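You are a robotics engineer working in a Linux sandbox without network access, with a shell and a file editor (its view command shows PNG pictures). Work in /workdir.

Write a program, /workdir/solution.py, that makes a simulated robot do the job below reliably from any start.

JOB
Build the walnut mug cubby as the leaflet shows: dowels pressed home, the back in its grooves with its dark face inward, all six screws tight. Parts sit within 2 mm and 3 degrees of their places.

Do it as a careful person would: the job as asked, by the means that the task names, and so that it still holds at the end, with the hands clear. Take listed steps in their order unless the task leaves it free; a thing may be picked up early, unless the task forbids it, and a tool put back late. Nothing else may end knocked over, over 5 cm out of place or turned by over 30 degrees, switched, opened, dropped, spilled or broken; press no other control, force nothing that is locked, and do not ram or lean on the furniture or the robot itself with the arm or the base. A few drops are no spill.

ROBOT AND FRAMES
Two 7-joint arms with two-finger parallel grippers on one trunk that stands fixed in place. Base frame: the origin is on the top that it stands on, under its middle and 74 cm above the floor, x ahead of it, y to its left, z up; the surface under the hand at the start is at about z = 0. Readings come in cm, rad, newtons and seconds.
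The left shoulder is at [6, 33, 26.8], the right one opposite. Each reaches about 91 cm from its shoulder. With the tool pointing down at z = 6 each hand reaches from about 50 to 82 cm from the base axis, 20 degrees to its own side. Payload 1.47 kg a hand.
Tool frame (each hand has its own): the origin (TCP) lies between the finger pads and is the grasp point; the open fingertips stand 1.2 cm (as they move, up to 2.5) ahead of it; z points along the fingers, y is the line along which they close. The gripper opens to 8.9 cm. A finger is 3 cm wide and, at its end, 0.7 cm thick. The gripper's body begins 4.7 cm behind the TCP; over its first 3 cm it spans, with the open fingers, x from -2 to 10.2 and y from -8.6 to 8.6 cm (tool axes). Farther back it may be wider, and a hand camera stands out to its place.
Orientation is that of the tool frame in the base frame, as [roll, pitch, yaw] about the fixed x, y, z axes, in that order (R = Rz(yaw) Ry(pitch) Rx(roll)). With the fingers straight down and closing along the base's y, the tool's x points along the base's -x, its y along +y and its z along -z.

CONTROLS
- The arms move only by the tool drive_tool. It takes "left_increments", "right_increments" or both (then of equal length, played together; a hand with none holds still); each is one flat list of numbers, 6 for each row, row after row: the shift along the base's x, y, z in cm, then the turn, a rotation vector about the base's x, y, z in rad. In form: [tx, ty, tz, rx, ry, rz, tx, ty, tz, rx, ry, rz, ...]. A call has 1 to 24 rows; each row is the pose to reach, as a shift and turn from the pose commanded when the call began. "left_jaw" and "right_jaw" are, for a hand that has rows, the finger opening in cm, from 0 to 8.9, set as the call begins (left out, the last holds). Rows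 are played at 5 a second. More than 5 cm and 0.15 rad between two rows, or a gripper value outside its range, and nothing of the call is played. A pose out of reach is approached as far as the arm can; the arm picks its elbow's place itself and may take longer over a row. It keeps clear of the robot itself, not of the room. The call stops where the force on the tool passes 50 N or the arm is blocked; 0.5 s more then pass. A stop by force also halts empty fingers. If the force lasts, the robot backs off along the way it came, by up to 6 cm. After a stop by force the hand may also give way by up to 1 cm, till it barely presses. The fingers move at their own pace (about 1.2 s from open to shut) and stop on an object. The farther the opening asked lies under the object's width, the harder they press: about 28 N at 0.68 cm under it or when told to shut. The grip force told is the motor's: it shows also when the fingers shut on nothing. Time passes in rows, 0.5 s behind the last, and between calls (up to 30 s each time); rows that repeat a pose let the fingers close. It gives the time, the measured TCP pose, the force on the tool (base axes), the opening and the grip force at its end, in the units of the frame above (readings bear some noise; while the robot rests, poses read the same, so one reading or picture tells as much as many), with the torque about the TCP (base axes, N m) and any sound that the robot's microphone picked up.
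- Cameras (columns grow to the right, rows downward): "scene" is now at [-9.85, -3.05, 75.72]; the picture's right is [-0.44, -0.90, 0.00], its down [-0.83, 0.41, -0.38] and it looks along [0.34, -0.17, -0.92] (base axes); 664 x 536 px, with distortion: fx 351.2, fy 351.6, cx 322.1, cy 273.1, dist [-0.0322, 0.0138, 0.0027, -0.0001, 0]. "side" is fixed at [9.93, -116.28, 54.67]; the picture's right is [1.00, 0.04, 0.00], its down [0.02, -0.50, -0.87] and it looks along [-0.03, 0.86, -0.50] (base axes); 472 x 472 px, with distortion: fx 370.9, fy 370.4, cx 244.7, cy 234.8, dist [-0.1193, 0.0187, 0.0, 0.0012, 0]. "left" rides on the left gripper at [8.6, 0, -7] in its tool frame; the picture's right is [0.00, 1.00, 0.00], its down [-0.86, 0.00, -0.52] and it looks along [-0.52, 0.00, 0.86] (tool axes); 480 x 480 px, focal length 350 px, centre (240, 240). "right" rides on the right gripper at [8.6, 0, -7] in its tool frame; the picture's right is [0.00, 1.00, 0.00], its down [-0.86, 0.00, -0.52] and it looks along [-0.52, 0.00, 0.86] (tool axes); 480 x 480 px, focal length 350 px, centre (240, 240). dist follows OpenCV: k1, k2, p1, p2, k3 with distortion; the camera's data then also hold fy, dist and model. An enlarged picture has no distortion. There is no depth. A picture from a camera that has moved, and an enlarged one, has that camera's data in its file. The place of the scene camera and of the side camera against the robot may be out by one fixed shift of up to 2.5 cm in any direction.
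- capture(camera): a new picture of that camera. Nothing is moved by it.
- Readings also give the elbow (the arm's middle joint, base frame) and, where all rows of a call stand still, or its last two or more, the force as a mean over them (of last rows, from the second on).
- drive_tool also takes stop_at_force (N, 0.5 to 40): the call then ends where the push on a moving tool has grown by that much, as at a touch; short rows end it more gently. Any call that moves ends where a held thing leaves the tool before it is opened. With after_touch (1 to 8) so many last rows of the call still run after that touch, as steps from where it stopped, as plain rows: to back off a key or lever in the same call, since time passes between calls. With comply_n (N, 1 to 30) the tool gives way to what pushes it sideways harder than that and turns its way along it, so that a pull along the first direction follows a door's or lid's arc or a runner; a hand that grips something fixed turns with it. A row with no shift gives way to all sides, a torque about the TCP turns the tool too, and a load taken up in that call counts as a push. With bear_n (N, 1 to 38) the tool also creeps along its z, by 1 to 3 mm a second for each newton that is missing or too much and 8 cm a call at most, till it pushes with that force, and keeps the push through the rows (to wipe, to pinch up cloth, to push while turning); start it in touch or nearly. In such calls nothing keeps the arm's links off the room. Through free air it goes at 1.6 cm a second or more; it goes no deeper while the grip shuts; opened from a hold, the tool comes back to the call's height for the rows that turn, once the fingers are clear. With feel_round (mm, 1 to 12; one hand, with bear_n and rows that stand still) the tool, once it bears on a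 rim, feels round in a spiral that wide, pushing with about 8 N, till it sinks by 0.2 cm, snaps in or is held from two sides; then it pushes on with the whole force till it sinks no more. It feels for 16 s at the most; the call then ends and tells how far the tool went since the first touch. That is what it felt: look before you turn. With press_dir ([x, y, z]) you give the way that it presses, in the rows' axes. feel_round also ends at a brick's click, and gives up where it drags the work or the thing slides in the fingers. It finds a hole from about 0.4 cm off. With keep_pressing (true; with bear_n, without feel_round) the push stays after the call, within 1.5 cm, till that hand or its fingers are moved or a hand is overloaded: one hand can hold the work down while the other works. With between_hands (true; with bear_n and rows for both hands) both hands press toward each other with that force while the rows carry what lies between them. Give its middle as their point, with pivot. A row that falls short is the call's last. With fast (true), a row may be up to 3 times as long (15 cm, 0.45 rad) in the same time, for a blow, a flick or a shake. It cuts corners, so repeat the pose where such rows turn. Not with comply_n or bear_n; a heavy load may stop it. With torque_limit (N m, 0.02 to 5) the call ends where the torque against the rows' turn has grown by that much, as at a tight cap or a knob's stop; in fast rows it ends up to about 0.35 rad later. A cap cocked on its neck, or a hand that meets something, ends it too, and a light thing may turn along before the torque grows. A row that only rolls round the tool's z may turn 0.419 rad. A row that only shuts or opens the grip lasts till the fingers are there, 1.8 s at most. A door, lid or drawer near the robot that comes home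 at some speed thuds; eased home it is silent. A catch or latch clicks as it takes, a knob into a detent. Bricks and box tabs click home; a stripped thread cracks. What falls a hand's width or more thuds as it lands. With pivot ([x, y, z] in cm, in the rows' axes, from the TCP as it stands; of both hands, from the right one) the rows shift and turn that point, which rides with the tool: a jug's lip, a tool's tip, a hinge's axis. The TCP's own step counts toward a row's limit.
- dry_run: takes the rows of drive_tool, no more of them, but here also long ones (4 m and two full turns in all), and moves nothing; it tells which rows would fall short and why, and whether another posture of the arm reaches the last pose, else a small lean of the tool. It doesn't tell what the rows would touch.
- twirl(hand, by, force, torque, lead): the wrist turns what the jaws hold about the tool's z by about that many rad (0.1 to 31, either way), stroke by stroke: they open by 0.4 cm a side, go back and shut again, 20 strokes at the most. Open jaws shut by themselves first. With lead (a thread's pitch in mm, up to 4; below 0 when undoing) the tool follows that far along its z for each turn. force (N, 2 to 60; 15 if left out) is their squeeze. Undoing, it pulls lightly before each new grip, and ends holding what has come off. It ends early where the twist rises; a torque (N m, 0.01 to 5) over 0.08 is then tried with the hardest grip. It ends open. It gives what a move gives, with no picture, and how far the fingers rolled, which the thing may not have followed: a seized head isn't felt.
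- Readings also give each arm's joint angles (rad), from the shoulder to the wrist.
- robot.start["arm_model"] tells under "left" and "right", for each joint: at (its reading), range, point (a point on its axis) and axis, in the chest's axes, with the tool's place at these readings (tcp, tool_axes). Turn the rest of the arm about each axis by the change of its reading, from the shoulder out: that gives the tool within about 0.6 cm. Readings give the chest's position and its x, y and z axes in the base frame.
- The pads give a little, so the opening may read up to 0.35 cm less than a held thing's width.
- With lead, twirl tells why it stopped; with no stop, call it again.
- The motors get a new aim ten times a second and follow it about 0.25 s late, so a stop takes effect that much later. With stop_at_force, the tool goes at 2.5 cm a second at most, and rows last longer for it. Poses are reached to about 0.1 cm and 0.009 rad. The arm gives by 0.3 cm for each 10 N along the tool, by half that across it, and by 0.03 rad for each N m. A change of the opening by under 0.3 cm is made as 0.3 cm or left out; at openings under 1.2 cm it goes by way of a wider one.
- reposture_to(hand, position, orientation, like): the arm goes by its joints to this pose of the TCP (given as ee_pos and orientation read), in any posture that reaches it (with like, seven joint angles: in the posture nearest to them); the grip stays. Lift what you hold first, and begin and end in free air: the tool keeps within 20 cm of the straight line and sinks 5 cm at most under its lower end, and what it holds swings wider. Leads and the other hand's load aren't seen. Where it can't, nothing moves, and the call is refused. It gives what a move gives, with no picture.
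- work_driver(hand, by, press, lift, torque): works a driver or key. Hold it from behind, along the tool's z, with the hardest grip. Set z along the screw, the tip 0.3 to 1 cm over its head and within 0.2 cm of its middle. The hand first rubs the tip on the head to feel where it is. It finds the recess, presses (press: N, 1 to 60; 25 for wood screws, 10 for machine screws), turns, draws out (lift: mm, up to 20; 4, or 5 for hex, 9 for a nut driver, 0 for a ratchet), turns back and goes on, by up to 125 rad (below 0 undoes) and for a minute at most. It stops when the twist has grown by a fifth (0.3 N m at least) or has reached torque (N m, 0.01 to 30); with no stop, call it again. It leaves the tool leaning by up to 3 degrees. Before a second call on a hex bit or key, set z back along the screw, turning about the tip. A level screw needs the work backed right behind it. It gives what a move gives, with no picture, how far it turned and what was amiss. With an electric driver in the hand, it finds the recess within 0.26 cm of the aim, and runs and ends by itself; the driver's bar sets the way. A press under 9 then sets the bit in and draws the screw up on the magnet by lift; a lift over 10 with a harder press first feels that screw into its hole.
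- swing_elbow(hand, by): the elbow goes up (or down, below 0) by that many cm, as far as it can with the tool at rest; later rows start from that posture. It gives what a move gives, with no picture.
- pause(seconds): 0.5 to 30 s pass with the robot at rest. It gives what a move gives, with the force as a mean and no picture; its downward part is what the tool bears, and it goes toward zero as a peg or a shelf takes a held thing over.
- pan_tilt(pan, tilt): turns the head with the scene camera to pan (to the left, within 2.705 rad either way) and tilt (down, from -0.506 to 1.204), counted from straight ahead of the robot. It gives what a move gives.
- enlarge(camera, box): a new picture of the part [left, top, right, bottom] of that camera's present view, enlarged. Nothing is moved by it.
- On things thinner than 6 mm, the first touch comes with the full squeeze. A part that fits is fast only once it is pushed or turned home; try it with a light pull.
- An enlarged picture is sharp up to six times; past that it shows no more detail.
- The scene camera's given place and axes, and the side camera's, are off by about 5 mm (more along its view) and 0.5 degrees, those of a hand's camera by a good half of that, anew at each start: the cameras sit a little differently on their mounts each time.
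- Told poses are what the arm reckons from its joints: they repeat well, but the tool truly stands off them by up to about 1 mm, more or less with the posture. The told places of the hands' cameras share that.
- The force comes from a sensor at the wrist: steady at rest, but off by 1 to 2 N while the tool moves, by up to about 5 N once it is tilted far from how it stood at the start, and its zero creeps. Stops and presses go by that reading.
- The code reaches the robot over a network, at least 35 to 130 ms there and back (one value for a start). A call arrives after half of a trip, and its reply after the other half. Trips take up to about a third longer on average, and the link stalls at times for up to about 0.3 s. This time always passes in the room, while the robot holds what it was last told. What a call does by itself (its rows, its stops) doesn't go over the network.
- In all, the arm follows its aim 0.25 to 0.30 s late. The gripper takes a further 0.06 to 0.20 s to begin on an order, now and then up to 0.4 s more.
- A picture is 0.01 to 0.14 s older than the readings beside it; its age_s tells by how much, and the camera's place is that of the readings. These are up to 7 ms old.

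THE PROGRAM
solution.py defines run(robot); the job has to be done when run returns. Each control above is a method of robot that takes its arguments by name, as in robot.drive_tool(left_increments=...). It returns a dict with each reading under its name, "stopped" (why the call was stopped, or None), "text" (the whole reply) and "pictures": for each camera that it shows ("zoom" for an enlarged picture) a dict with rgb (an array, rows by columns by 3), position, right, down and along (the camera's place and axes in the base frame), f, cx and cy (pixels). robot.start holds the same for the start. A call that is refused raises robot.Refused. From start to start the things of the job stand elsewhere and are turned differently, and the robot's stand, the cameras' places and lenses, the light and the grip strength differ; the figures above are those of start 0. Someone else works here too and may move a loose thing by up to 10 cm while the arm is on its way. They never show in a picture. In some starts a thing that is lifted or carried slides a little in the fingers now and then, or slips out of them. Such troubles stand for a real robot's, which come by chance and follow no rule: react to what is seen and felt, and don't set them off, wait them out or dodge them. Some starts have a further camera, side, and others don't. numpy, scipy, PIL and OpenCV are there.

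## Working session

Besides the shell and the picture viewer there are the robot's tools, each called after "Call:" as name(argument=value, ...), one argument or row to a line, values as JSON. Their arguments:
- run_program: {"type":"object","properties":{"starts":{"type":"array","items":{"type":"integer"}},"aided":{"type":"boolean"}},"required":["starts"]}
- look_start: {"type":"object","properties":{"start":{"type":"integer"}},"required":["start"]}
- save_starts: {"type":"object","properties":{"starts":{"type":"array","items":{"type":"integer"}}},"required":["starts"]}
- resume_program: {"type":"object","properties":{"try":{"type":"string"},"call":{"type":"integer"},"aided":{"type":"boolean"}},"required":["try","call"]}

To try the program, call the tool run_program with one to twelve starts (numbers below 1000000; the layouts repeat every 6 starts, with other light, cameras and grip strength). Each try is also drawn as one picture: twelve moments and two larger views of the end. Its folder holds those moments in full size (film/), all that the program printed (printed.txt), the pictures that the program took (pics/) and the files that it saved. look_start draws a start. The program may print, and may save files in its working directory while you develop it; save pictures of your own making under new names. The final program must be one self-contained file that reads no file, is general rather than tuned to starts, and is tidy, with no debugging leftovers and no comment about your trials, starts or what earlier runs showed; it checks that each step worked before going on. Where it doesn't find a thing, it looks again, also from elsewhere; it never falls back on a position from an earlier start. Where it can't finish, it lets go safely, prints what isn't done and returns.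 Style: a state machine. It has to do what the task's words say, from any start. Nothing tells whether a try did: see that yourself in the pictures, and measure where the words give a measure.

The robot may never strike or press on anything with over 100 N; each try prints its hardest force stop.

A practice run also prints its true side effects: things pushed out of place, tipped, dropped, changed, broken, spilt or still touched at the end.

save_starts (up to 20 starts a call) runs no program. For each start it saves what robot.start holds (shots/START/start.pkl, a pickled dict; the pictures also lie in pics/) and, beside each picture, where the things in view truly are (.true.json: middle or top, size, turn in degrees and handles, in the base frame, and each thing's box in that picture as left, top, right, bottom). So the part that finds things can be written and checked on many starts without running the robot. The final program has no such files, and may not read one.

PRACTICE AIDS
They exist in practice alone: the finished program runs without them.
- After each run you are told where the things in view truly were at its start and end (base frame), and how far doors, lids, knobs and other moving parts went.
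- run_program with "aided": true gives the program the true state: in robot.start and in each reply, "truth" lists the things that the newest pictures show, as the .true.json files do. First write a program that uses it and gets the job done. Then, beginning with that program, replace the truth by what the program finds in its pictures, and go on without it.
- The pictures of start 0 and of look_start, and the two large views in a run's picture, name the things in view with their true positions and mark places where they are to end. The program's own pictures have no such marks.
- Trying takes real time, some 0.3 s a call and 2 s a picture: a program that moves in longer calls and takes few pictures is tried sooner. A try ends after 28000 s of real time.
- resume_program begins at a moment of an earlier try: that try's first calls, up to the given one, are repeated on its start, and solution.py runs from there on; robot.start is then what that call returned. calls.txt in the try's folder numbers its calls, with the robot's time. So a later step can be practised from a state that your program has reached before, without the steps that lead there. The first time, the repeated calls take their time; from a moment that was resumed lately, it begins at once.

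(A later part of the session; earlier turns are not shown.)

```bash
cd /workdir; cat > solution.py <<'EOF'
from PIL import Image
def run(robot):
    def z(cam, box, name):
        r = robot.enlarge(camera=cam, box=box)
        p = r['pictures']['zoom']
        print(name, p['rgb'].shape, {k: v for k, v in p.items() if k != 'rgb'})
        print(r['text'])
        Image.fromarray(p['rgb']).save(name + '.png')
    z('scene', [320, 70, 520, 270], 'leaf')
    z('scene', [330, 80, 430, 180], 'leaf_a')
    z('scene', [410, 90, 510, 190], 'leaf_b')
    z('scene', [325, 150, 425, 250], 'leaf_c')
    z('scene', [405, 170, 505, 270], 'leaf_d')
    z('scene', [460, 280, 630, 400], 'tools')
    z('scene', [420, 380, 530, 480], 'stand')
    z('scene', [280, 210, 440, 340], 'bottom')
    print([m for m in dir(robot)])
EOF
```

```text
(no output)
```

Call:
run_program(
  starts=[2],
)

```text
start 2: the program ran to its end; ended at 3 s after 8 calls; force stops 0; side effects: none; picture: runs/003_start2/film.png
truly, at the start (base frame, cm): cubby bottom middle [24.1, 23.8, 0.8], turned -78.0 degrees; cubby side middle [19.7, 73.4, 8.3], turned 7.0 degrees; cubby side middle [21.0, 62.5, 8.3], turned 7.0 degrees; cubby divider middle [20.3, 67.9, 7.7], turned 7.0 degrees; cubby back middle [21.6, 57.3, 10.5], turned 7.0 degrees; cubby top middle [19.0, 79.4, 8.3], turned 7.0 degrees; wooden dowel middle [4.7, -10.1, 3.0], turned -53.0 degrees; wooden dowel middle [6.5, -12.5, 3.0], turned -53.0 degrees; wood screw middle [8.3, -14.9, 2.3], turned -53.0 degrees; wood screw middle [10.1, -17.3, 2.3], turned -53.0 degrees; wooden dowel middle [11.9, -19.7, 3.0], turned -53.0 degrees; wooden dowel middle [13.7, -22.1, 3.0], turned -53.0 degrees; wood screw middle [9.0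, -10.7, 2.3], turned -53.0 degrees; wooden dowel middle [10.7, -13.1, 3.0], turned -53.0 degrees; wooden dowel middle [12.5, -15.5, 3.0], turned -53.0 degrees; wood screw middle [16.1, -20.3, 2.3], turned -53.0 degrees
truly, at the end (base frame, cm): cubby bottom middle [24.1, 23.8, 0.8], turned -78.0 degrees; cubby side middle [19.7, 73.4, 8.3], turned 7.0 degrees; cubby side middle [21.0, 62.5, 8.3], turned 7.0 degrees; cubby divider middle [20.3, 67.9, 7.7], turned 7.0 degrees; cubby back middle [21.6, 57.3, 10.5], turned 7.0 degrees; cubby top middle [19.0, 79.4, 8.3], turned 7.0 degrees; wooden dowel middle [4.7, -10.1, 3.0], turned -53.0 degrees; wooden dowel middle [6.5, -12.5, 3.0], turned -53.0 degrees; wood screw middle [8.3, -14.9, 2.3], turned -53.0 degrees; wood screw middle [10.1, -17.3, 2.3], turned -53.0 degrees; wooden dowel middle [11.9, -19.7, 3.0], turned -53.0 degrees; wooden dowel middle [13.7, -22.1, 3.0], turned -53.0 degrees; wood screw middle [9.0, -10.7, 2.3], turned -53.0 degrees; wooden dowel middle [10.7, -13.1, 3.0], turned -53.0 degrees; wooden dowel middle [12.5, -15.5, 3.0], turned -53.0 degrees; wood screw middle [16.1, -20.3, 2.3], turned -53.0 degrees
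58, 76.29]), 'right': array([ 0.6006, -0.7996,  0.    ]), 'down': array([-0.7118, -0.5347, -0.4555]), 'along': array([ 0.3642,  0.2736, -0.8902]), 'f': 1852.8, 'cx': 25.1, 'cy': 1025.0, 'age_s': 0.045}
5.23 times; it has an f, cx and cy of its own
leaf_b (536, 664, 3) {'position': array([-9.9 ,  4.58, 76.29]), 'right': array([ 0.6006, -0.7996,  0.    ]), 'down': array([-0.7118, -0.5347, -0.4555]), 'along': array([ 0.3642,  0.2736, -0.8902]), 'f': 1842.2, 'cx': -394.9, 'cy': 970.5, 'age_s': 0.047}
5.20 times; it has an f, cx and cy of its own
leaf_c (536, 664, 3) {'position': array([-9.9 ,  4.58, 76.29]), 'right': array([ 0.6006, -0.7996,  0.    ]), 'down': array([-0.7118, -0.5347, -0.4555]), 'along': array([ 0.3642,  0.2736, -0.8902]), 'f': 1879.3, 'cx': 48.9, 'cy': 658.7, 'age_s': 0.019}
5.31 times; it has an f, cx and cy of its own
leaf_d (536, 664, 3) {'position': array([-9.9 ,  4.58, 76.29]), 'right': array([ 0.6006, -0.7996,  0.    ]), 'down': array([-0.7118, -0.5347, -0.4555]), 'along': array([ 0.3642,  0.2736, -0.8902]), 'f': 1873.0, 'cx': -377.2, 'cy': 552.8, 'age_s': 0.034}
5.29 times; it has an f, cx and cy of its own
tools (536, 664, 3) {'position': array([-9.9 ,  4.58, 76.29]), 'right': array([ 0.6006, -0.7996,  0.    ]), 'down': array([-0.7118, -0.5347, -0.4555]), 'along': array([ 0.3642,  0.2736, -0.8902]), 'f': 1346.5, 'cx': -527.0, 'cy': 12.8, 'age_s': 0.039}
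3.80 times; it has an f, cx and cy of its own
stand (536, 664, 3) {'position': array([-9.9 ,  4.58, 76.29]), 'right': array([ 0.6006, -0.7996,  0.    ]), 'down': array([-0.7118, -0.5347, -0.4555]), 'along': array([ 0.3642,  0.2736, -0.8902]), 'f': 1868.3, 'cx': -482.9, 'cy': -564.6, 'age_s': 0.028}
5.28 times; it has an f, cx and cy of its own
bottom (536, 664, 3) {'position': array([-9.9 ,  4.58, 76.29]), 'right': array([ 0.6006, -0.7996,  0.    ]), 'down': array([-0.7118, -0.5347, -0.4555]), 'along': array([ 0.3642,  0.2736, -0.8902]), 'f': 1456.3, 'cx': 174.9, 'cy': 260.9, 'age_s': 0.026}
4.11 times; it has an f, cx and cy of its own
['Refused', '__class__', '__delattr__', '__dict__', '__dir__', '__doc__', '__eq__', '__firstlineno__', '__format__', '__ge__', '__getattr__', '__getattribute__', '__getstate__', '__gt__', '__hash__', '__init__', '__init_subclass__', '__le__', '__lt__', '__module__', '__ne__', '__new__', '__reduce__', '__reduce_ex__', '__repr__', '__setattr__', '__sizeof__', '__static_attributes__', '__str__', '__subclasshook__', '__weakref__', '_answer', '_n', 'start']
```

```bash
cd /workdir; ls -R runs/003_start2; cat runs/003_start2/calls.txt; cd runs/003_start2; python3 -c "
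from PIL import Image
import glob
def f(n): return Image.open(glob.glob('**/'+n+'.png',recursive=True)[0])
ims=[f(n) for n in ['leaf_a','leaf_b','leaf_c','leaf_d']]
m=Image.new('RGB',(2*664,2*536))
for k,i in enumerate(ims): m.paste(i,((k%2)*664,(k//2)*536))
m.save('/workdir/pics/m1.png')
ims=[f(n) for n in ['leaf','tools','stand','bottom']]
for k,i in enumerate(ims): m.paste(i,((k%2)*664,(k//2)*536))
m.save('/workdir/pics/m2.png')
"
```

```text
runs/003_start2:
bottom.png
calls.txt
film
film.png
leaf.png
leaf_a.png
leaf_b.png
leaf_c.png
leaf_d.png
pics
printed.txt
solution.py
stand.png
tools.png

runs/003_start2/film:
00_0s.png
01_0s.png
02_0s.png
03_0s.png
04_0s.png
05_0s.png
06_3s.png
07_3s.png
08_3s.png
09_3s.png
10_3s.png
11_3s.png

runs/003_start2/pics:
000_left.json
000_left.png
000_right.json
000_right.png
000_scene.json
000_scene.png
000_side.json
000_side.png
001_zoom.json
001_zoom.png
002_zoom.json
002_zoom.png
003_zoom.json
003_zoom.png
004_zoom.json
004_zoom.png
005_zoom.json
005_zoom.png
006_zoom.json
006_zoom.png
007_zoom.json
007_zoom.png
008_zoom.json
008_zoom.png
1 0.1 s enlarge
2 0.4 s enlarge
3 0.8 s enlarge
4 1.1 s enlarge
5 1.5 s enlarge
6 1.8 s enlarge
7 2.2 s enlarge
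8 2.6 s enlarge
```

View /workdir/pics/m1.png

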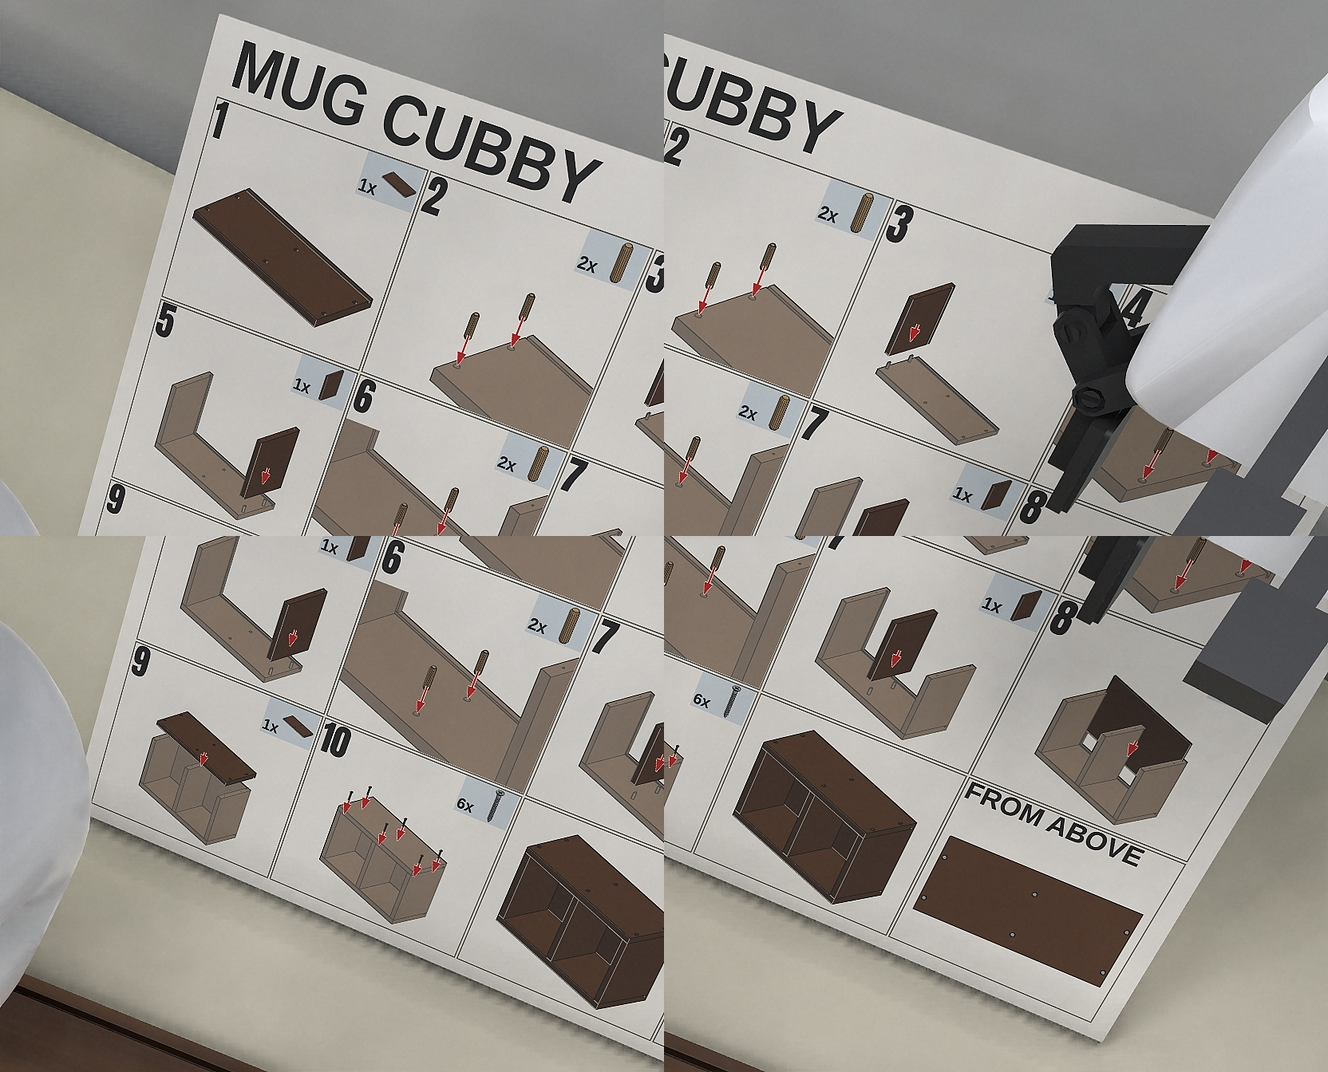

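View /workdir/pics/m2.png

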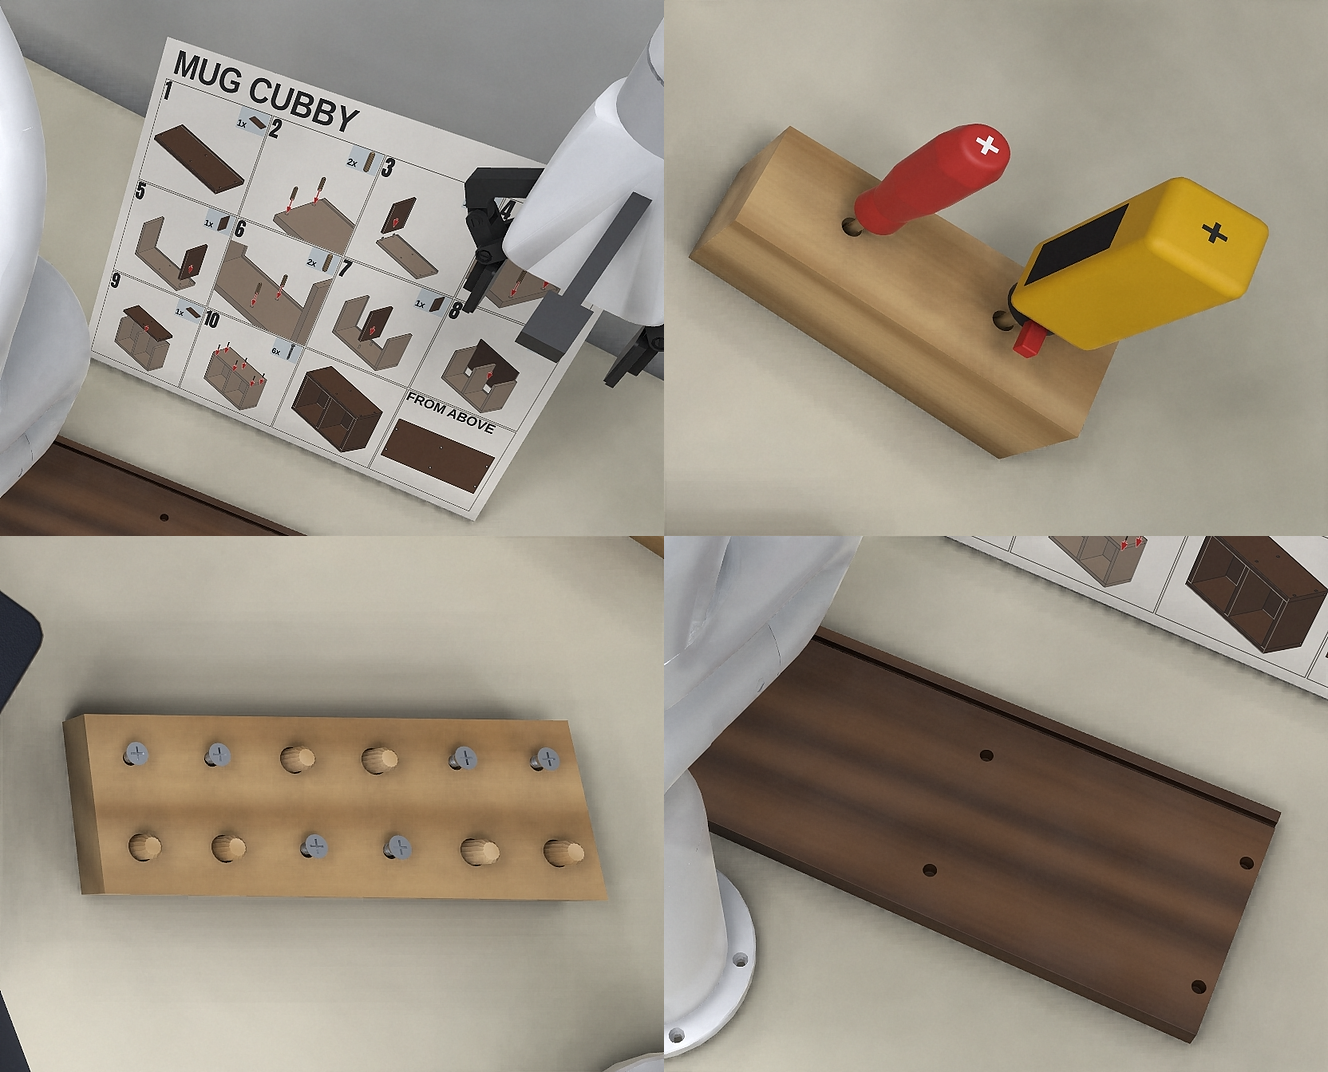

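```bash
mkdir -p /workdir/dev && cd /workdir/dev
cat > explib.py <<'EOF'
import numpy as np, json, pickle
from PIL import Image
from scipy.spatial.transform import Rotation as Rot
np.set_printoptions(precision=3, suppress=True, linewidth=200)
def rv(v): return Rot.from_rotvec(np.asarray(v, float)).as_matrix()
def rvec(R): return Rot.from_matrix(R).as_rotvec()
def rpy(R): return Rot.from_matrix(R).as_euler('xyz')
def Rz(a): return rv([0, 0, a])
def Ry(a): return rv([0, a, 0])
def Rx(a): return rv([a, 0, 0])
DOWN = np.diag([-1., 1, -1])
class X:
    def __init__(s, robot):
        s.r = robot; s.last = robot.start; s.n = 0; s.shots = {}
    def call(s, name, **k):
        r = getattr(s.r, name)(**k)
        if 'left_ee_pos' in r: s.last = r
        return r
    def pose(s, h):
        return np.array(s.last[h + '_ee_pos']), Rot.from_euler('xyz', s.last[h + '_orientation']).as_matrix()
    def q(s, h): return np.array(s.last[h + '_joint angles'])
    def move(s, h, p, R=None, jaw=None, step=4.0, **k):
        for it in range(6):
            p0, R0 = s.pose(h)
            if R is None: R = R0
            d = np.array(p) - p0; w = rvec(R @ R0.T)
            n = int(max(1, np.ceil(max(np.linalg.norm(d) / step, np.linalg.norm(w) / 0.14))))
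            rows = [np.r_[d, w] * (i + 1) / n for i in range(min(n, 24))]
            a = {h + '_increments': [float(x) for x in np.ravel(rows)]}
            if jaw is not None: a[h + '_jaw'] = jaw
            r = s.call('drive_tool', **a, **k)
            if r['stopped']: print('STOPPED', r['stopped']); break
            if n <= 24: break
        p1, R1 = s.pose(h)
        print('move', h, np.array(p), 'err', p1 - p, np.linalg.norm(rvec(R1 @ R.T)).round(3), 'q', s.q(h))
        return r
    def repo(s, h, p, R, like=None):
        k = {} if like is None else {'like': [float(x) for x in like]}
        try:
            r = s.call('reposture_to', hand=h, position=[float(x) for x in p], orientation=[float(x) for x in rpy(R)], **k)
        except s.r.Refused as e:
            print('REFUSED', p, e); return None
        p1, R1 = s.pose(h)
        print('repo', h, np.array(p), 'err', p1 - p, 'q', s.q(h), r['stopped'], r['clock'])
        return r
    def shot(s, cam, name, box=None):
        r = s.call('capture', camera=cam) if box is None else s.call('enlarge', camera=cam, box=box)
        p = r['pictures'][cam if box is None else 'zoom']
        Image.fromarray(p['rgb']).save(name + '.png')
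        pickle.dump(dict(p, state={k: v for k, v in s.last.items() if k not in ('pictures',)}, truth=r.get('truth')), open(name + '.pkl', 'wb'))
        return p
def look_R(along, up=(0, 0, 1)):
    """tool rotation whose camera looks along `along`, with the camera on the `up` side"""
    a = np.array(along, float); a /= np.linalg.norm(a)
    u = np.array(up, float); u = u - a * (u @ a); u /= np.linalg.norm(u)
    down = -u; right = np.cross(down, a)
    C = np.array([[0, 1, 0], [-0.856, 0, -0.517], [-0.517, 0, 0.856]]).T
    M = np.c_[right, down, a] @ C.T
    U, _, V = np.linalg.svd(M)
    return U @ V
def cam_pose(pos, target, up=(0, 0, 1)):
    R = look_R(np.array(target, float) - pos, up)
    return np.array(pos, float) - R @ [8.6, 0, -7], R
EOF
cat > mk.sh <<'EOF'
#!/bin/bash
cat "$@" > /workdir/solution.py
EOF
chmod +x mk.sh
cat > mont.py <<'EOF'
import sys
from PIL import Image
cols=int(sys.argv[1]); scale=float(sys.argv[2])
ims=[Image.open(f).convert('RGB') for f in sys.argv[3:]]
ims=[i.resize((int(i.size[0]*scale),int(i.size[1]*scale)),Image.LANCZOS) for i in ims]
W=max(i.size[0] for i in ims);H=max(i.size[1] for i in ims)
m=Image.new('RGB',(cols*W,((len(ims)+cols-1)//cols)*H))
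for k,i in enumerate(ims): m.paste(i,((k%cols)*W,(k//cols)*H))
m.save('/workdir/pics/m.png')
EOF
cat > e1.py <<'EOF'
def run(robot):
    x = X(robot)
    r = x.move('right', [40, -30, 40], DOWN)
    print(r['text']); print(r.keys())
    for k, (pos, tgt, up) in enumerate([
        ((22, 68, 48), (27, 68, 8), (-1, 0, 0)),
        ((-5, 68, 34), (20, 68, 8), (0, 0, 1)),
        ((15, 95, 42), (26, 72, 10), (0, 0, 1)),
        ((56, 70, 38), (34, 68, 8), (0, 0, 1)),
        ((30, 40, 48), (27, 64, 10), (0, 0, 1)),
        ]):
        p, R = cam_pose(np.array(pos, float), tgt, up)
        if x.repo('left', p, R):
            x.shot('left', f'v{k}')
            x.shot('left', f'v{k}z', [120, 120, 360, 360])
            x.shot('side', f's{k}')
    r = robot.dry_run(left_increments=[0, 0, -5, 0, 0, 0, 0, 80, 0, 0, 0, 0])
    print(r)
EOF
./mk.sh explib.py e1.py
```

```text
(no output)
```

Call:
run_program(
  starts=[1],
  aided=true,
)

```text
start 1: the program ran to its end; ended at 15 s after 16 calls; force stops 0; side effects: none; picture: runs/004_start1/film.png
truly, at the start (base frame, cm): cubby bottom middle [22.3, 27.4, 0.8], turned -90.0 degrees; cubby side middle [26.8, 73.3, 8.3], turned 5.0 degrees; cubby side middle [27.8, 62.3, 8.3], turned 5.0 degrees; cubby divider middle [27.3, 67.8, 7.7], turned 5.0 degrees; cubby back middle [28.3, 57.1, 10.5], turned 5.0 degrees; cubby top middle [26.2, 79.2, 8.3], turned 5.0 degrees; wooden dowel middle [9.1, 2.0, 3.0], turned -95.0 degrees; wooden dowel middle [8.8, -1.0, 3.0], turned -95.0 degrees; wooden dowel middle [8.1, -9.9, 3.0], turned -95.0 degrees; wooden dowel middle [7.8, -12.9, 3.0], turned -95.0 degrees; wooden dowel middle [11.6, -4.2, 3.0], turned -95.0 degrees; wooden dowel middle [11.3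, -7.2, 3.0], turned -95.0 degrees; cross screwdriver middle [31.0, -5.9, 10.1], turned -90.0 degrees; electric cross screwdriver middle [30.9, -14.3, 15.9], turned -90.0 degrees; way bar (green end pushed in: it drives in; red: o middle [30.4, -14.3, 10.8], slid to 0.5 (shut -0.5, open 0.5); tool block middle [31.0, -10.0, 3.5], turned -90.0 degrees
truly, at the end (base frame, cm): cubby bottom middle [22.3, 27.4, 0.8], turned -90.0 degrees; cubby side middle [26.8, 73.3, 8.3], turned 5.0 degrees; cubby side middle [27.8, 62.3, 8.3], turned 5.0 degrees; cubby divider middle [27.3, 67.8, 7.7], turned 5.0 degrees; cubby back middle [28.3, 57.1, 10.5], turned 5.0 degrees; cubby top middle [26.2, 79.2, 8.3], turned 5.0 degrees; wooden dowel middle [9.1, 2.0, 3.0], turned -95.0 degrees; wooden dowel middle [8.8, -1.0, 3.0], turned -95.0 degrees; wooden dowel middle [8.1, -9.9, 3.0], turned -95.0 degrees; wooden dowel middle [7.8, -12.9, 3.0], turned -95.0 degrees; wooden dowel middle [11.6, -4.2, 3.0], turned -95.0 degrees; wooden dowel middle [11.3, -7.2, 3.0], turned -95.0 degrees; electric cross screwdriver middle [30.9, -14.3, 15.9], turned -90.0 degrees; way bar (green end pushed in: it drives in; red: o middle [30.4, -14.3, 10.8], slid to 0.5 (shut -0.5, open 0.5); cross screwdriver middle [31.0, -5.9, 10.1], turned -90.0 degrees; electric cross screwdriver shaft middle [31.0, -14.3, 5.5], turned to -0.0 degrees (shut 0.0, open 360.0)
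truly, parts that move: way bar (green end pushed in: it drives in; red: o slides from -5 (shut) to 5 (open) mm: 5 at the start, 5 to 5 on the way, 5 at the end; electric cross screwdriver shaft turns from 0 (shut) to 360 (open) degrees: -0 at the start, -0 to -0 on the way, -0 at the end
stretched; short by 5.5 cm and 0.0 rad; no clear posture reaches the last pose from here)', 'left hand would fall short': 'row 2 (row 2: the arm is stretched; short by 5.5 cm and 0.0 rad; no clear posture reaches the last pose from here)', 'truth': [{'name': 'cubby bottom', 'centre': [22.3, 27.4, 0.8], 'size': [34.0, 15.0, 1.6], 'yaw': -90.0, 'tilt': 180, 'foot_top_z': [0.0, 1.6]}, {'name': 'cubby side', 'centre': [26.8, 73.3, 8.3], 'size': [18.3, 15.0, 1.6], 'yaw': 5.0, 'tilt': 90, 'foot_top_z': [0.8, 15.8]}, {'name': 'cubby side', 'centre': [27.8, 62.3, 8.3], 'size': [18.3, 15.0, 1.6], 'yaw': 5.0, 'tilt': 90, 'foot_top_z': [0.8, 15.8]}, {'name': 'cubby divider', 'centre': [27.3, 67.8, 7.7], 'size': [18.3, 13.7, 1.6], 'yaw': 5.0, 'tilt': 90, 'foot_top_z': [0.8, 14.5]}, {'name': 'cubby back', 'centre': [28.3, 57.1, 10.5], 'size': [31.8, 19.3, 0.3], 'yaw': 5.0, 'tilt': 89, 'foot_top_z': [0.8, 20.1]}, {'name': 'cubby top', 'centre': [26.2, 79.2, 8.3], 'size': [34.0, 15.0, 1.6], 'yaw': 5.0, 'tilt': 90, 'foot_top_z': [0.8, 15.8]}, {'name': 'wooden dowel', 'centre': [9.1, 2.0, 3.0], 'size': [0.8, 0.8, 3.0], 'yaw': -95.0, 'tilt': 0, 'foot_top_z': [1.5, 4.5]}, {'name': 'wooden dowel', 'centre': [8.8, -1.0, 3.0], 'size': [0.8, 0.8, 3.0], 'yaw': -95.0, 'tilt': 0, 'foot_top_z': [1.5, 4.5]}, {'name': 'wooden dowel', 'centre': [8.1, -9.9, 3.0], 'size': [0.8, 0.8, 3.0], 'yaw': -95.0, 'tilt': 0, 'foot_top_z': [1.5, 4.5]}, {'name': 'wooden dowel', 'centre': [7.8, -12.9, 3.0], 'size': [0.8, 0.8, 3.0],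 'yaw': -95.0, 'tilt': 0, 'foot_top_z': [1.5, 4.5]}, {'name': 'wooden dowel', 'centre': [11.6, -4.2, 3.0], 'size': [0.8, 0.8, 3.0], 'yaw': -95.0, 'tilt': 0, 'foot_top_z': [1.5, 4.5]}, {'name': 'wooden dowel', 'centre': [11.3, -7.2, 3.0], 'size': [0.8, 0.8, 3.0], 'yaw': -95.0, 'tilt': 0, 'foot_top_z': [1.5, 4.5]}, {'name': 'electric cross screwdriver', 'centre': [30.9, -14.3, 15.9], 'size': [4.2, 4.2, 13.4], 'yaw': -90.0, 'tilt': 0, 'foot_top_z': [9.2, 22.6]}, {'name': 'way bar (green end pushed in: it drives in; red: o', 'centre': [30.4, -14.3, 10.8], 'moves': 'slides', 'axis': [-1.0, 0.0, -0.01], 'now': 0.5, 'shut_open': [-0.5, 0.5]}, {'name': 'cross screwdriver', 'centre': [31.0, -5.9, 10.1], 'size': [3.2, 2.8, 19.0], 'yaw': -90.0, 'tilt': 1, 'foot_top_z': [0.6, 19.6]}, {'name': 'electric cross screwdriver shaft', 'centre': [31.0, -14.3, 5.5], 'moves': 'turns', 'axis': [-0.01, 0.0, 1.0], 'pivot': [31.0, -14.3, 0.6], 'now': -0.0, 'shut_open': [0.0, 360.0]}], 'pictures': {}}
```

```bash
cd /workdir/runs/004_start1; cut -c1-600 printed.txt; ls; python3 ../../dev/mont.py 3 1 v?.png
```

```text
move right [ 40 -30  40] err [-0.02 -0.04 -0.01] 0.003 q [ 0.496 -0.456 -0.295  1.96  -0.126  1.618 -2.918]
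clock: 2.5
left_ee_pos: [35.92, 53.09, 33.73]
left_orientation: [-3.141, 0.0, 3.138]
left_wrist_force: [0.1, 0.1, 0.0]
left_ft_torque: [-0.01, 0.02, 0.0]
left_opening: 8.88
left_grasp_force: 0.2
left_joint angles: [-0.916, -0.417, 0.258, 2.119, 0.105, 1.428, 2.443]
left_elbow: [2.71, 26.41, 55.6]
right_ee_pos: [39.98, -30.04, 39.99]
right_orientation: [3.14, 0.002, -3.14]
right_wrist_force: [0.4, 0.1, -0.3]
right_ft_torque: [-0.03, 0.05, 0.0]
right_opening: 8.88
right_grasp_force: 0.1
right_joint angles: [0.496, -0.456, -0.295, 1.96, -0.126, 1.618, -2.918]
right_elbow: [-0.7, -38.31, 55.3]
right joints allow a turn about the tool's z of: [6.283, -0.175]
chest position: [-0.02, 0.01, 26.81]
chest axes: [[1.0, 0.0, 0.0], [0.0, 1.0, 0.0], [0.0, 0.0, 1.0]]
head pan, tilt: [0.688, 1.105]
dict_keys(['stopped', 'text', 'clock', 'left_ee_pos', 'left_orientation', 'left_wrist_force', 'left_ft_torque', 'left_opening', 'left_grasp_force', 'left_joint angles', 'left_elbow', 'right_ee_pos', 'right_orientation', 'right_wrist_force', 'right_ft_torque', 'right_opening', 'right_grasp_force', 'right_joint angles', 'right_elbow', "right joints allow a turn about the tool's z of", 'chest position', 'chest axes', 'head pan, tilt', 'truth', 'pictures'])
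repo left [27.008 68.    38.107] err [-0.048  0.07   0.023] q [-0.913 -0.014  0.077  1.621 -0.314  1.808  2.276] None 3.8
repo left [-0.463 68.    23.882] err [ 0.053  0.    -0.032] q [-0.435 -1.555 -1.504  2.178 -0.22   1.414 -1.484] None 9.5
REFUSED [16.543 91.773 31.504] it found no way there; nothing moved
REFUSED [52.837 69.712 27.376] it found no way there; nothing moved
repo left [29.696 42.429 37.185] err [-0.006 -0.029  0.015] q [-0.75  -1.11   0.834  2.545 -0.38   1.379  1.51 ] None 14.5
{'stopped': None, 'text': 'left hand would fall short: row 2 (row 2: the arm is stretched; short by 5.5 cm and 0.0 rad; no clear posture reaches the last pose from here)', 'left hand would fall short': 'row 2 (row 2: the arm is stretched; short by 5.5 cm and 0.0 rad; no clear posture reaches the last pose from here)', 'truth': [{'name': 'cubby bottom', 'centre': [22.3, 27.4, 0.8], 'size': [34.0, 15.0, 1.6], 'yaw': -90.0, 'tilt': 180, 'foot_top_z': [0.0, 1.6]}, {'name': 'cubby side', 'centre': [26.8, 73.3, 8.3], 'size': [18.3, 15.0, 1.6], 'yaw': 5.0, 'tilt': 90, 'foot_top_z': [0.8, 15.8]}, {'na
calls.txt
film
film.png
pics
printed.txt
s0.pkl
s0.png
s1.pkl
s1.png
s4.pkl
s4.png
solution.py
v0.pkl
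v0.png
v0z.pkl
v0z.png
v1.pkl
v1.png
v1z.pkl
v1z.png
v4.pkl
v4.png
v4z.pkl
v4z.png
```

View /workdir/pics/m.png

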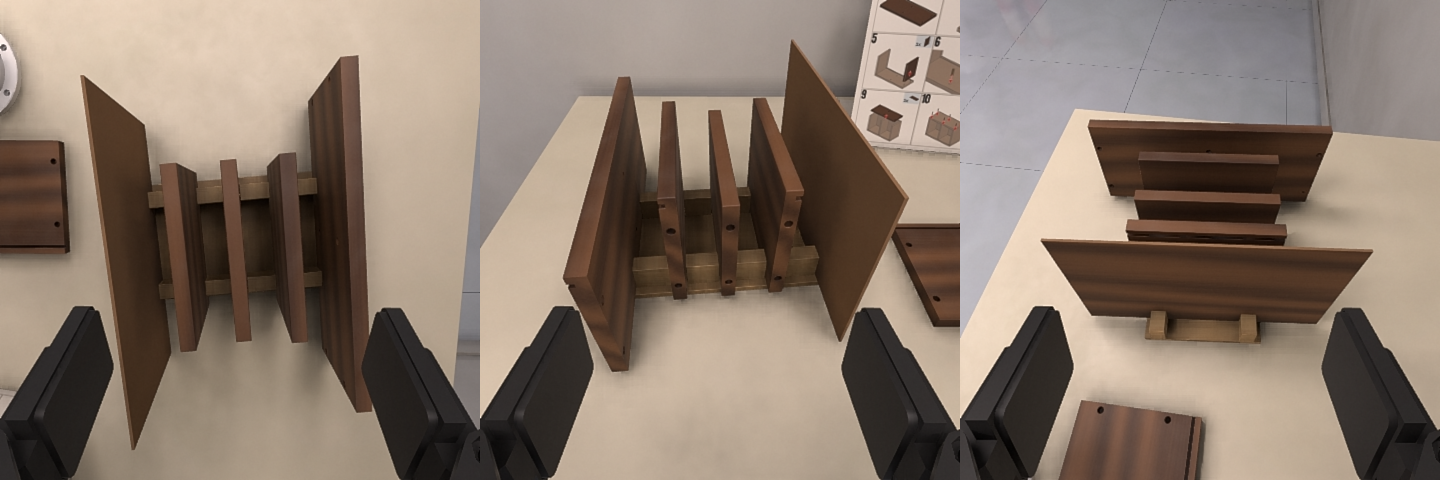

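```bash
cd /workdir/runs/004_start1; python3 ../../dev/mont.py 2 1.5 v1z.png v4z.png v0z.png s1.png
```

```text
(no output)
```

View /workdir/pics/m.png

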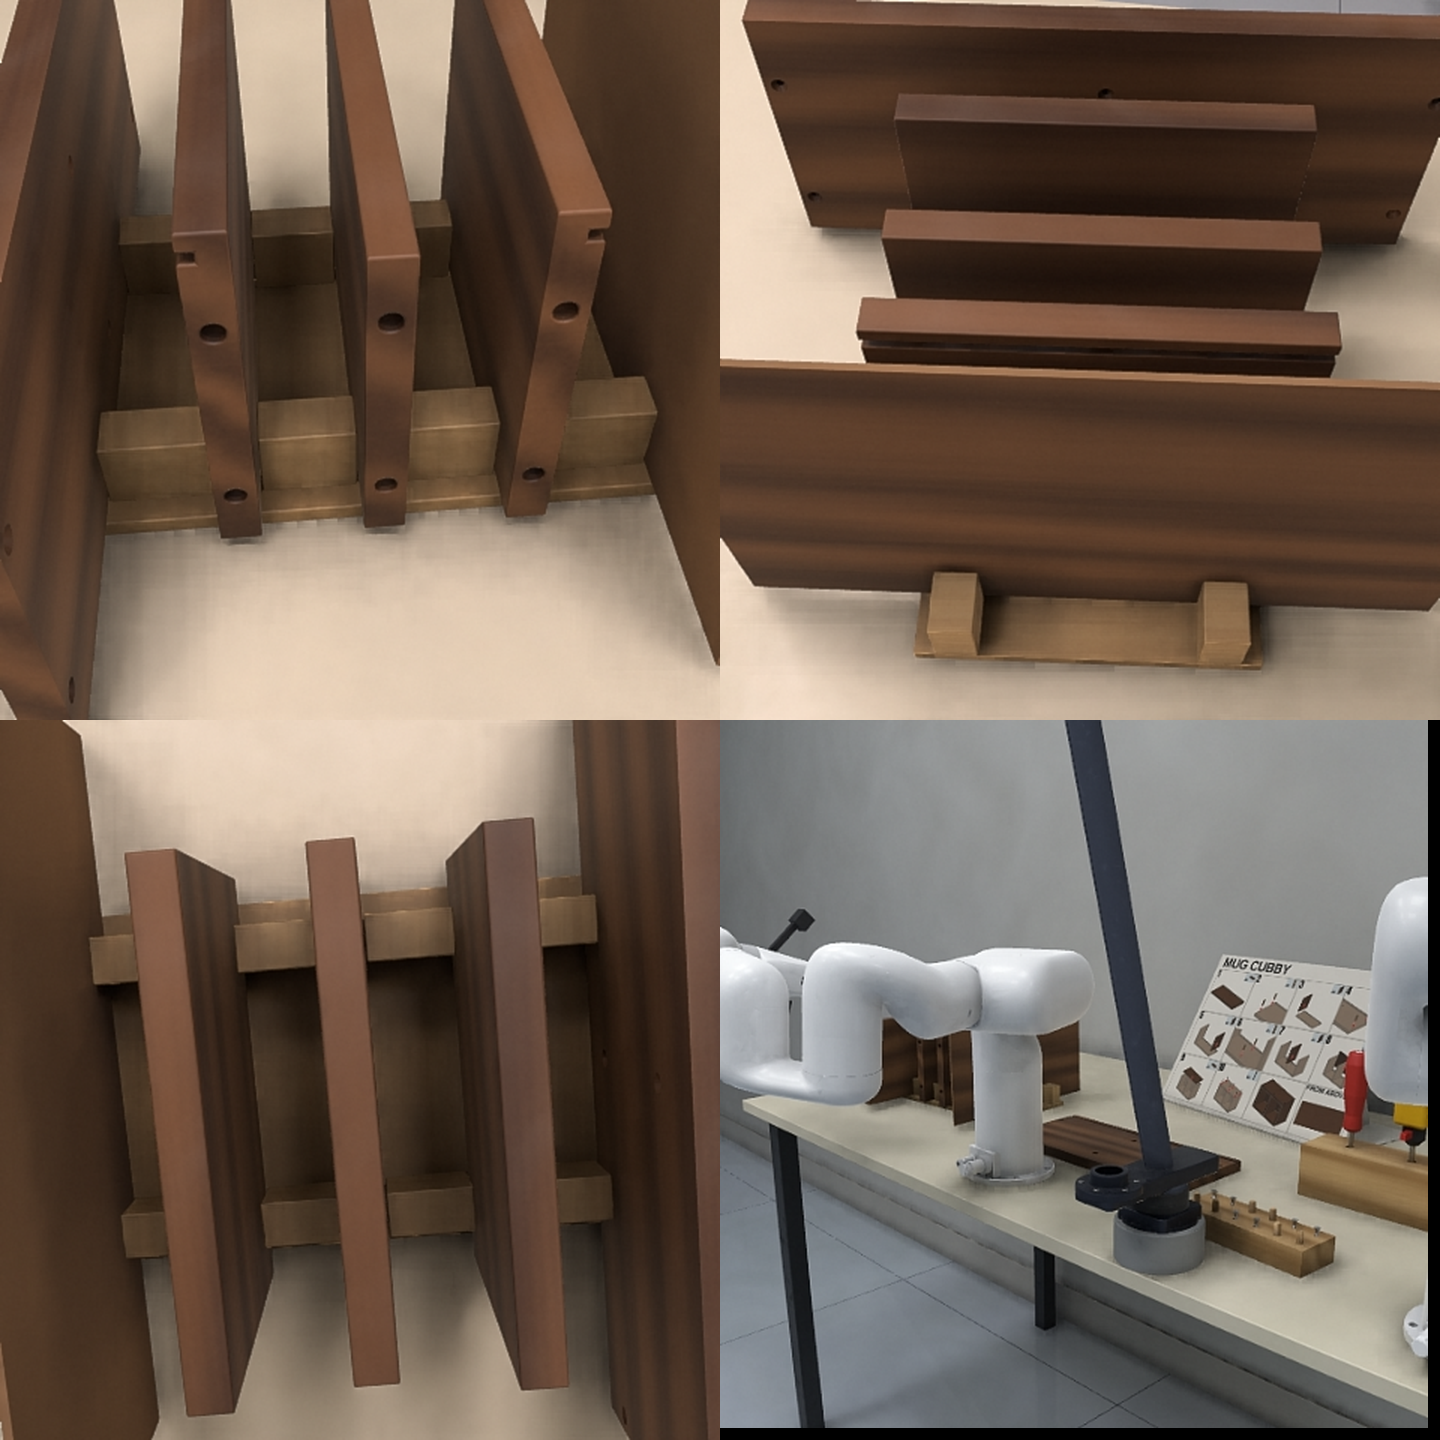

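```bash
cd /workdir/dev
cat > e2.py <<'EOF'
def run(robot):
    x = X(robot)
    x.move('left', [36, 25, 45], DOWN @ Rz(np.pi / 2))
    p, R = cam_pose(np.array([36, -20, 50.]), (36, 25, 50))
    x.repo('right', p, R)
    for j in (8.9, 4.0, 2.6, 1.6, 0.0):
        x.move('left', [36, 25, 45], jaw=j)
        r = x.call('pause', seconds=1.5); print(j, r['left_opening'])
        x.shot('right', f'g{j}', [160, 150, 320, 310])
    x.shot('right', 'gall')
    x.move('left', [36, 25, 45], DOWN, jaw=1.6)
    x.shot('right', 'gside', [140, 110, 340, 310])
    x.shot('right', 'gsideall')
    x.shot('left', 'own1.6')
    p, R = cam_pose(np.array([45, -25, 30.]), (2, 0, 14))
    if x.repo('right', p, R): x.shot('right', 'mast1'); x.shot('right', 'mast1z', [160, 160, 320, 320])
    x.move('right', [40, -35, 45])
    x.repo('right', [40, -35, 45], DOWN)
    p, R = cam_pose(np.array([22, 20, 45.]), (22.3, 27.4, 1), (-1, 0, 0))
    x.move('left', p, R, jaw=8.9); x.shot('left', 'bot')
    p, R = cam_pose(np.array([22, 12, 22.]), (22.3, 12, 1), (0, 1, 0))
    x.move('left', p, R); x.shot('left', 'bot2'); x.shot('left', 'bot2z', [90, 90, 390, 390])
    x.move('left', [25, 5, 40])
    p, R = cam_pose(np.array([14, 2, 40.]), (8, -2, 1), (0, 1, 0))
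    x.move('left', p, R); x.shot('left', 'mast2')
    p, R = cam_pose(np.array([14, 10, 32.]), (31, -12, 12))
    x.move('left', p, R); x.shot('left', 'tools'); x.shot('left', 'toolsz', [140, 120, 380, 360])
    x.shot('side', 'side')
EOF
./mk.sh explib.py e2.py
```

```text
(no output)
```

Call:
run_program(
  starts=[1],
)

```text
start 1: the program ran to its end; ended at 47 s after 39 calls; force stops 0; side effects: none; picture: runs/005_start1/film.png
truly, at the start (base frame, cm): cubby bottom middle [22.3, 27.4, 0.8], turned -90.0 degrees; cubby side middle [26.8, 73.3, 8.3], turned 5.0 degrees; cubby side middle [27.8, 62.3, 8.3], turned 5.0 degrees; cubby divider middle [27.3, 67.8, 7.7], turned 5.0 degrees; cubby back middle [28.3, 57.1, 10.5], turned 5.0 degrees; cubby top middle [26.2, 79.2, 8.3], turned 5.0 degrees; wooden dowel middle [9.1, 2.0, 3.0], turned -95.0 degrees; wooden dowel middle [8.8, -1.0, 3.0], turned -95.0 degrees; wooden dowel middle [8.1, -9.9, 3.0], turned -95.0 degrees; wooden dowel middle [7.8, -12.9, 3.0], turned -95.0 degrees; wooden dowel middle [11.6, -4.2, 3.0], turned -95.0 degrees; wooden dowel middle [11.3, -7.2, 3.0], turned -95.0 degrees; cross screwdriver middle [31.0, -5.9, 10.1], turned -90.0 degrees; electric cross screwdriver middle [30.9, -14.3, 15.9], turned -90.0 degrees; way bar (green end pushed in: it drives in; red: o middle [30.4, -14.3, 10.8], slid to 0.5 (shut -0.5, open 0.5); tool block middle [31.0, -10.0, 3.5], turned -90.0 degrees
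truly, at the end (base frame, cm): cubby bottom middle [22.3, 27.4, 0.8], turned -90.0 degrees; cubby side middle [26.8, 73.3, 8.3], turned 5.0 degrees; cubby side middle [27.8, 62.3, 8.3], turned 5.0 degrees; cubby divider middle [27.3, 67.8, 7.7], turned 5.0 degrees; cubby back middle [28.3, 57.1, 10.5], turned 5.0 degrees; cubby top middle [26.2, 79.2, 8.3], turned 5.0 degrees; wooden dowel middle [9.1, 2.0, 3.0], turned -95.0 degrees; wooden dowel middle [8.8, -1.0, 3.0], turned -95.0 degrees; wood screw middle [8.6, -4.0, 2.3], turned -95.0 degrees; wood screw middle [8.4, -7.0, 2.3], turned -95.0 degrees; wooden dowel middle [8.1, -9.9, 3.0], turned -95.0 degrees; wooden dowel middle [7.8, -12.9, 3.0], turned -95.0 degrees; wood screw middle [12.1, 1.8, 2.3], turned -95.0 degrees; wood screw middle [11.9, -1.2, 2.3], turned -95.0 degrees; wooden dowel middle [11.6, -4.2, 3.0], turned -95.0 degrees; wooden dowel middle [11.3, -7.2, 3.0], turned -95.0 degrees
truly, parts that move: way bar (green end pushed in: it drives in; red: o slides from -5 (shut) to 5 (open) mm: 5 at the start, 5 to 5 on the way, 5 at the end; electric cross screwdriver shaft turns from 0 (shut) to 360 (open) degrees: -0 at the start, -0 to -0 on the way, -0 at the end
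move left [36 25 45] err [-0.06 -0.01  0.02] 0.004 q [-0.372 -0.534  0.394  1.834  0.199  1.801  1.587]
REFUSED [36.    -9.562 46.257] it found no way there; nothing moved
move left [36 25 45] err [0.09 0.05 0.  ] 0.004 q [-0.375 -0.529  0.396  1.833  0.199  1.799  1.59 ]
8.9 8.88
move left [36 25 45] err [-0.05 -0.02 -0.01] 0.0 q [-0.374 -0.532  0.394  1.836  0.201  1.799  1.59 ]
4.0 3.96
move left [36 25 45] err [-0.05 -0.02 -0.01] 0.0 q [-0.374 -0.532  0.394  1.836  0.201  1.799  1.59 ]
2.6 2.56
move left [36 25 45] err [ 0.04  0.06 -0.04] 0.0 q [-0.374 -0.531  0.394  1.834  0.199  1.798  1.588]
1.6 1.56
move left [36 25 45] err [ 0.   -0.07 -0.03] 0.002 q [-0.374 -0.531  0.398  1.834  0.201  1.798  1.592]
0.0 0.0
move left [36 25 45] err [ 0.03  0.05 -0.02] 0.003 q [-0.86  -0.682  0.62   1.815  0.396  1.887  2.92 ]
repo right [ 37.4   -20.582  23.241] err [ 0.06  -0.018  0.029] q [-0.253  0.75   0.23   1.702  0.667  2.337 -2.581] None 26.9
move right [ 40 -35  45] err [ 0.01  0.05 -0.02] 0.002 q [-0.469  0.621  0.161  1.309  0.995  2.901 -2.114]
repo right [ 40 -35  45] err [ 0.06  0.02 -0.01] q [ 0.911 -0.52  -0.625  1.754 -0.304  1.81  -2.864] None 33.3
move left [25.813 21.727 34.732] err [-0.063  0.023 -0.072] 0.002 q [-1.148 -1.012  0.93   2.004  0.391  2.258  2.709]
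move left [22.149  8.257 11.563] err [-0.019 -0.037 -0.023] 0.001 q [-0.468 -0.969  1.504  2.363  0.572  1.428  2.093]
move left [25  5 40] err [0.   0.02 0.12] 0.006 q [-0.654 -0.737  1.208  1.604  0.197  2.051  2.019]
move left [12.478 -2.776 30.109] err [-0.008 -0.024 -0.139] 0.011 q [-0.511 -0.846  1.325  1.738  0.572  2.058  2.236]
move left [17.845  5.024 22.866] err [-2.895 -4.274  3.944] 1.469 q [-0.367  0.396  2.306  2.306 -0.899  1.787  2.813]
```

```bash
cd /workdir/runs/005_start1; python3 ../../dev/mont.py 3 1 g8.9.png g4.0.png g2.6.png g1.6.png g0.0.png gside.png gall.png gsideall.png own1.6.png
```

```text
(no output)
```

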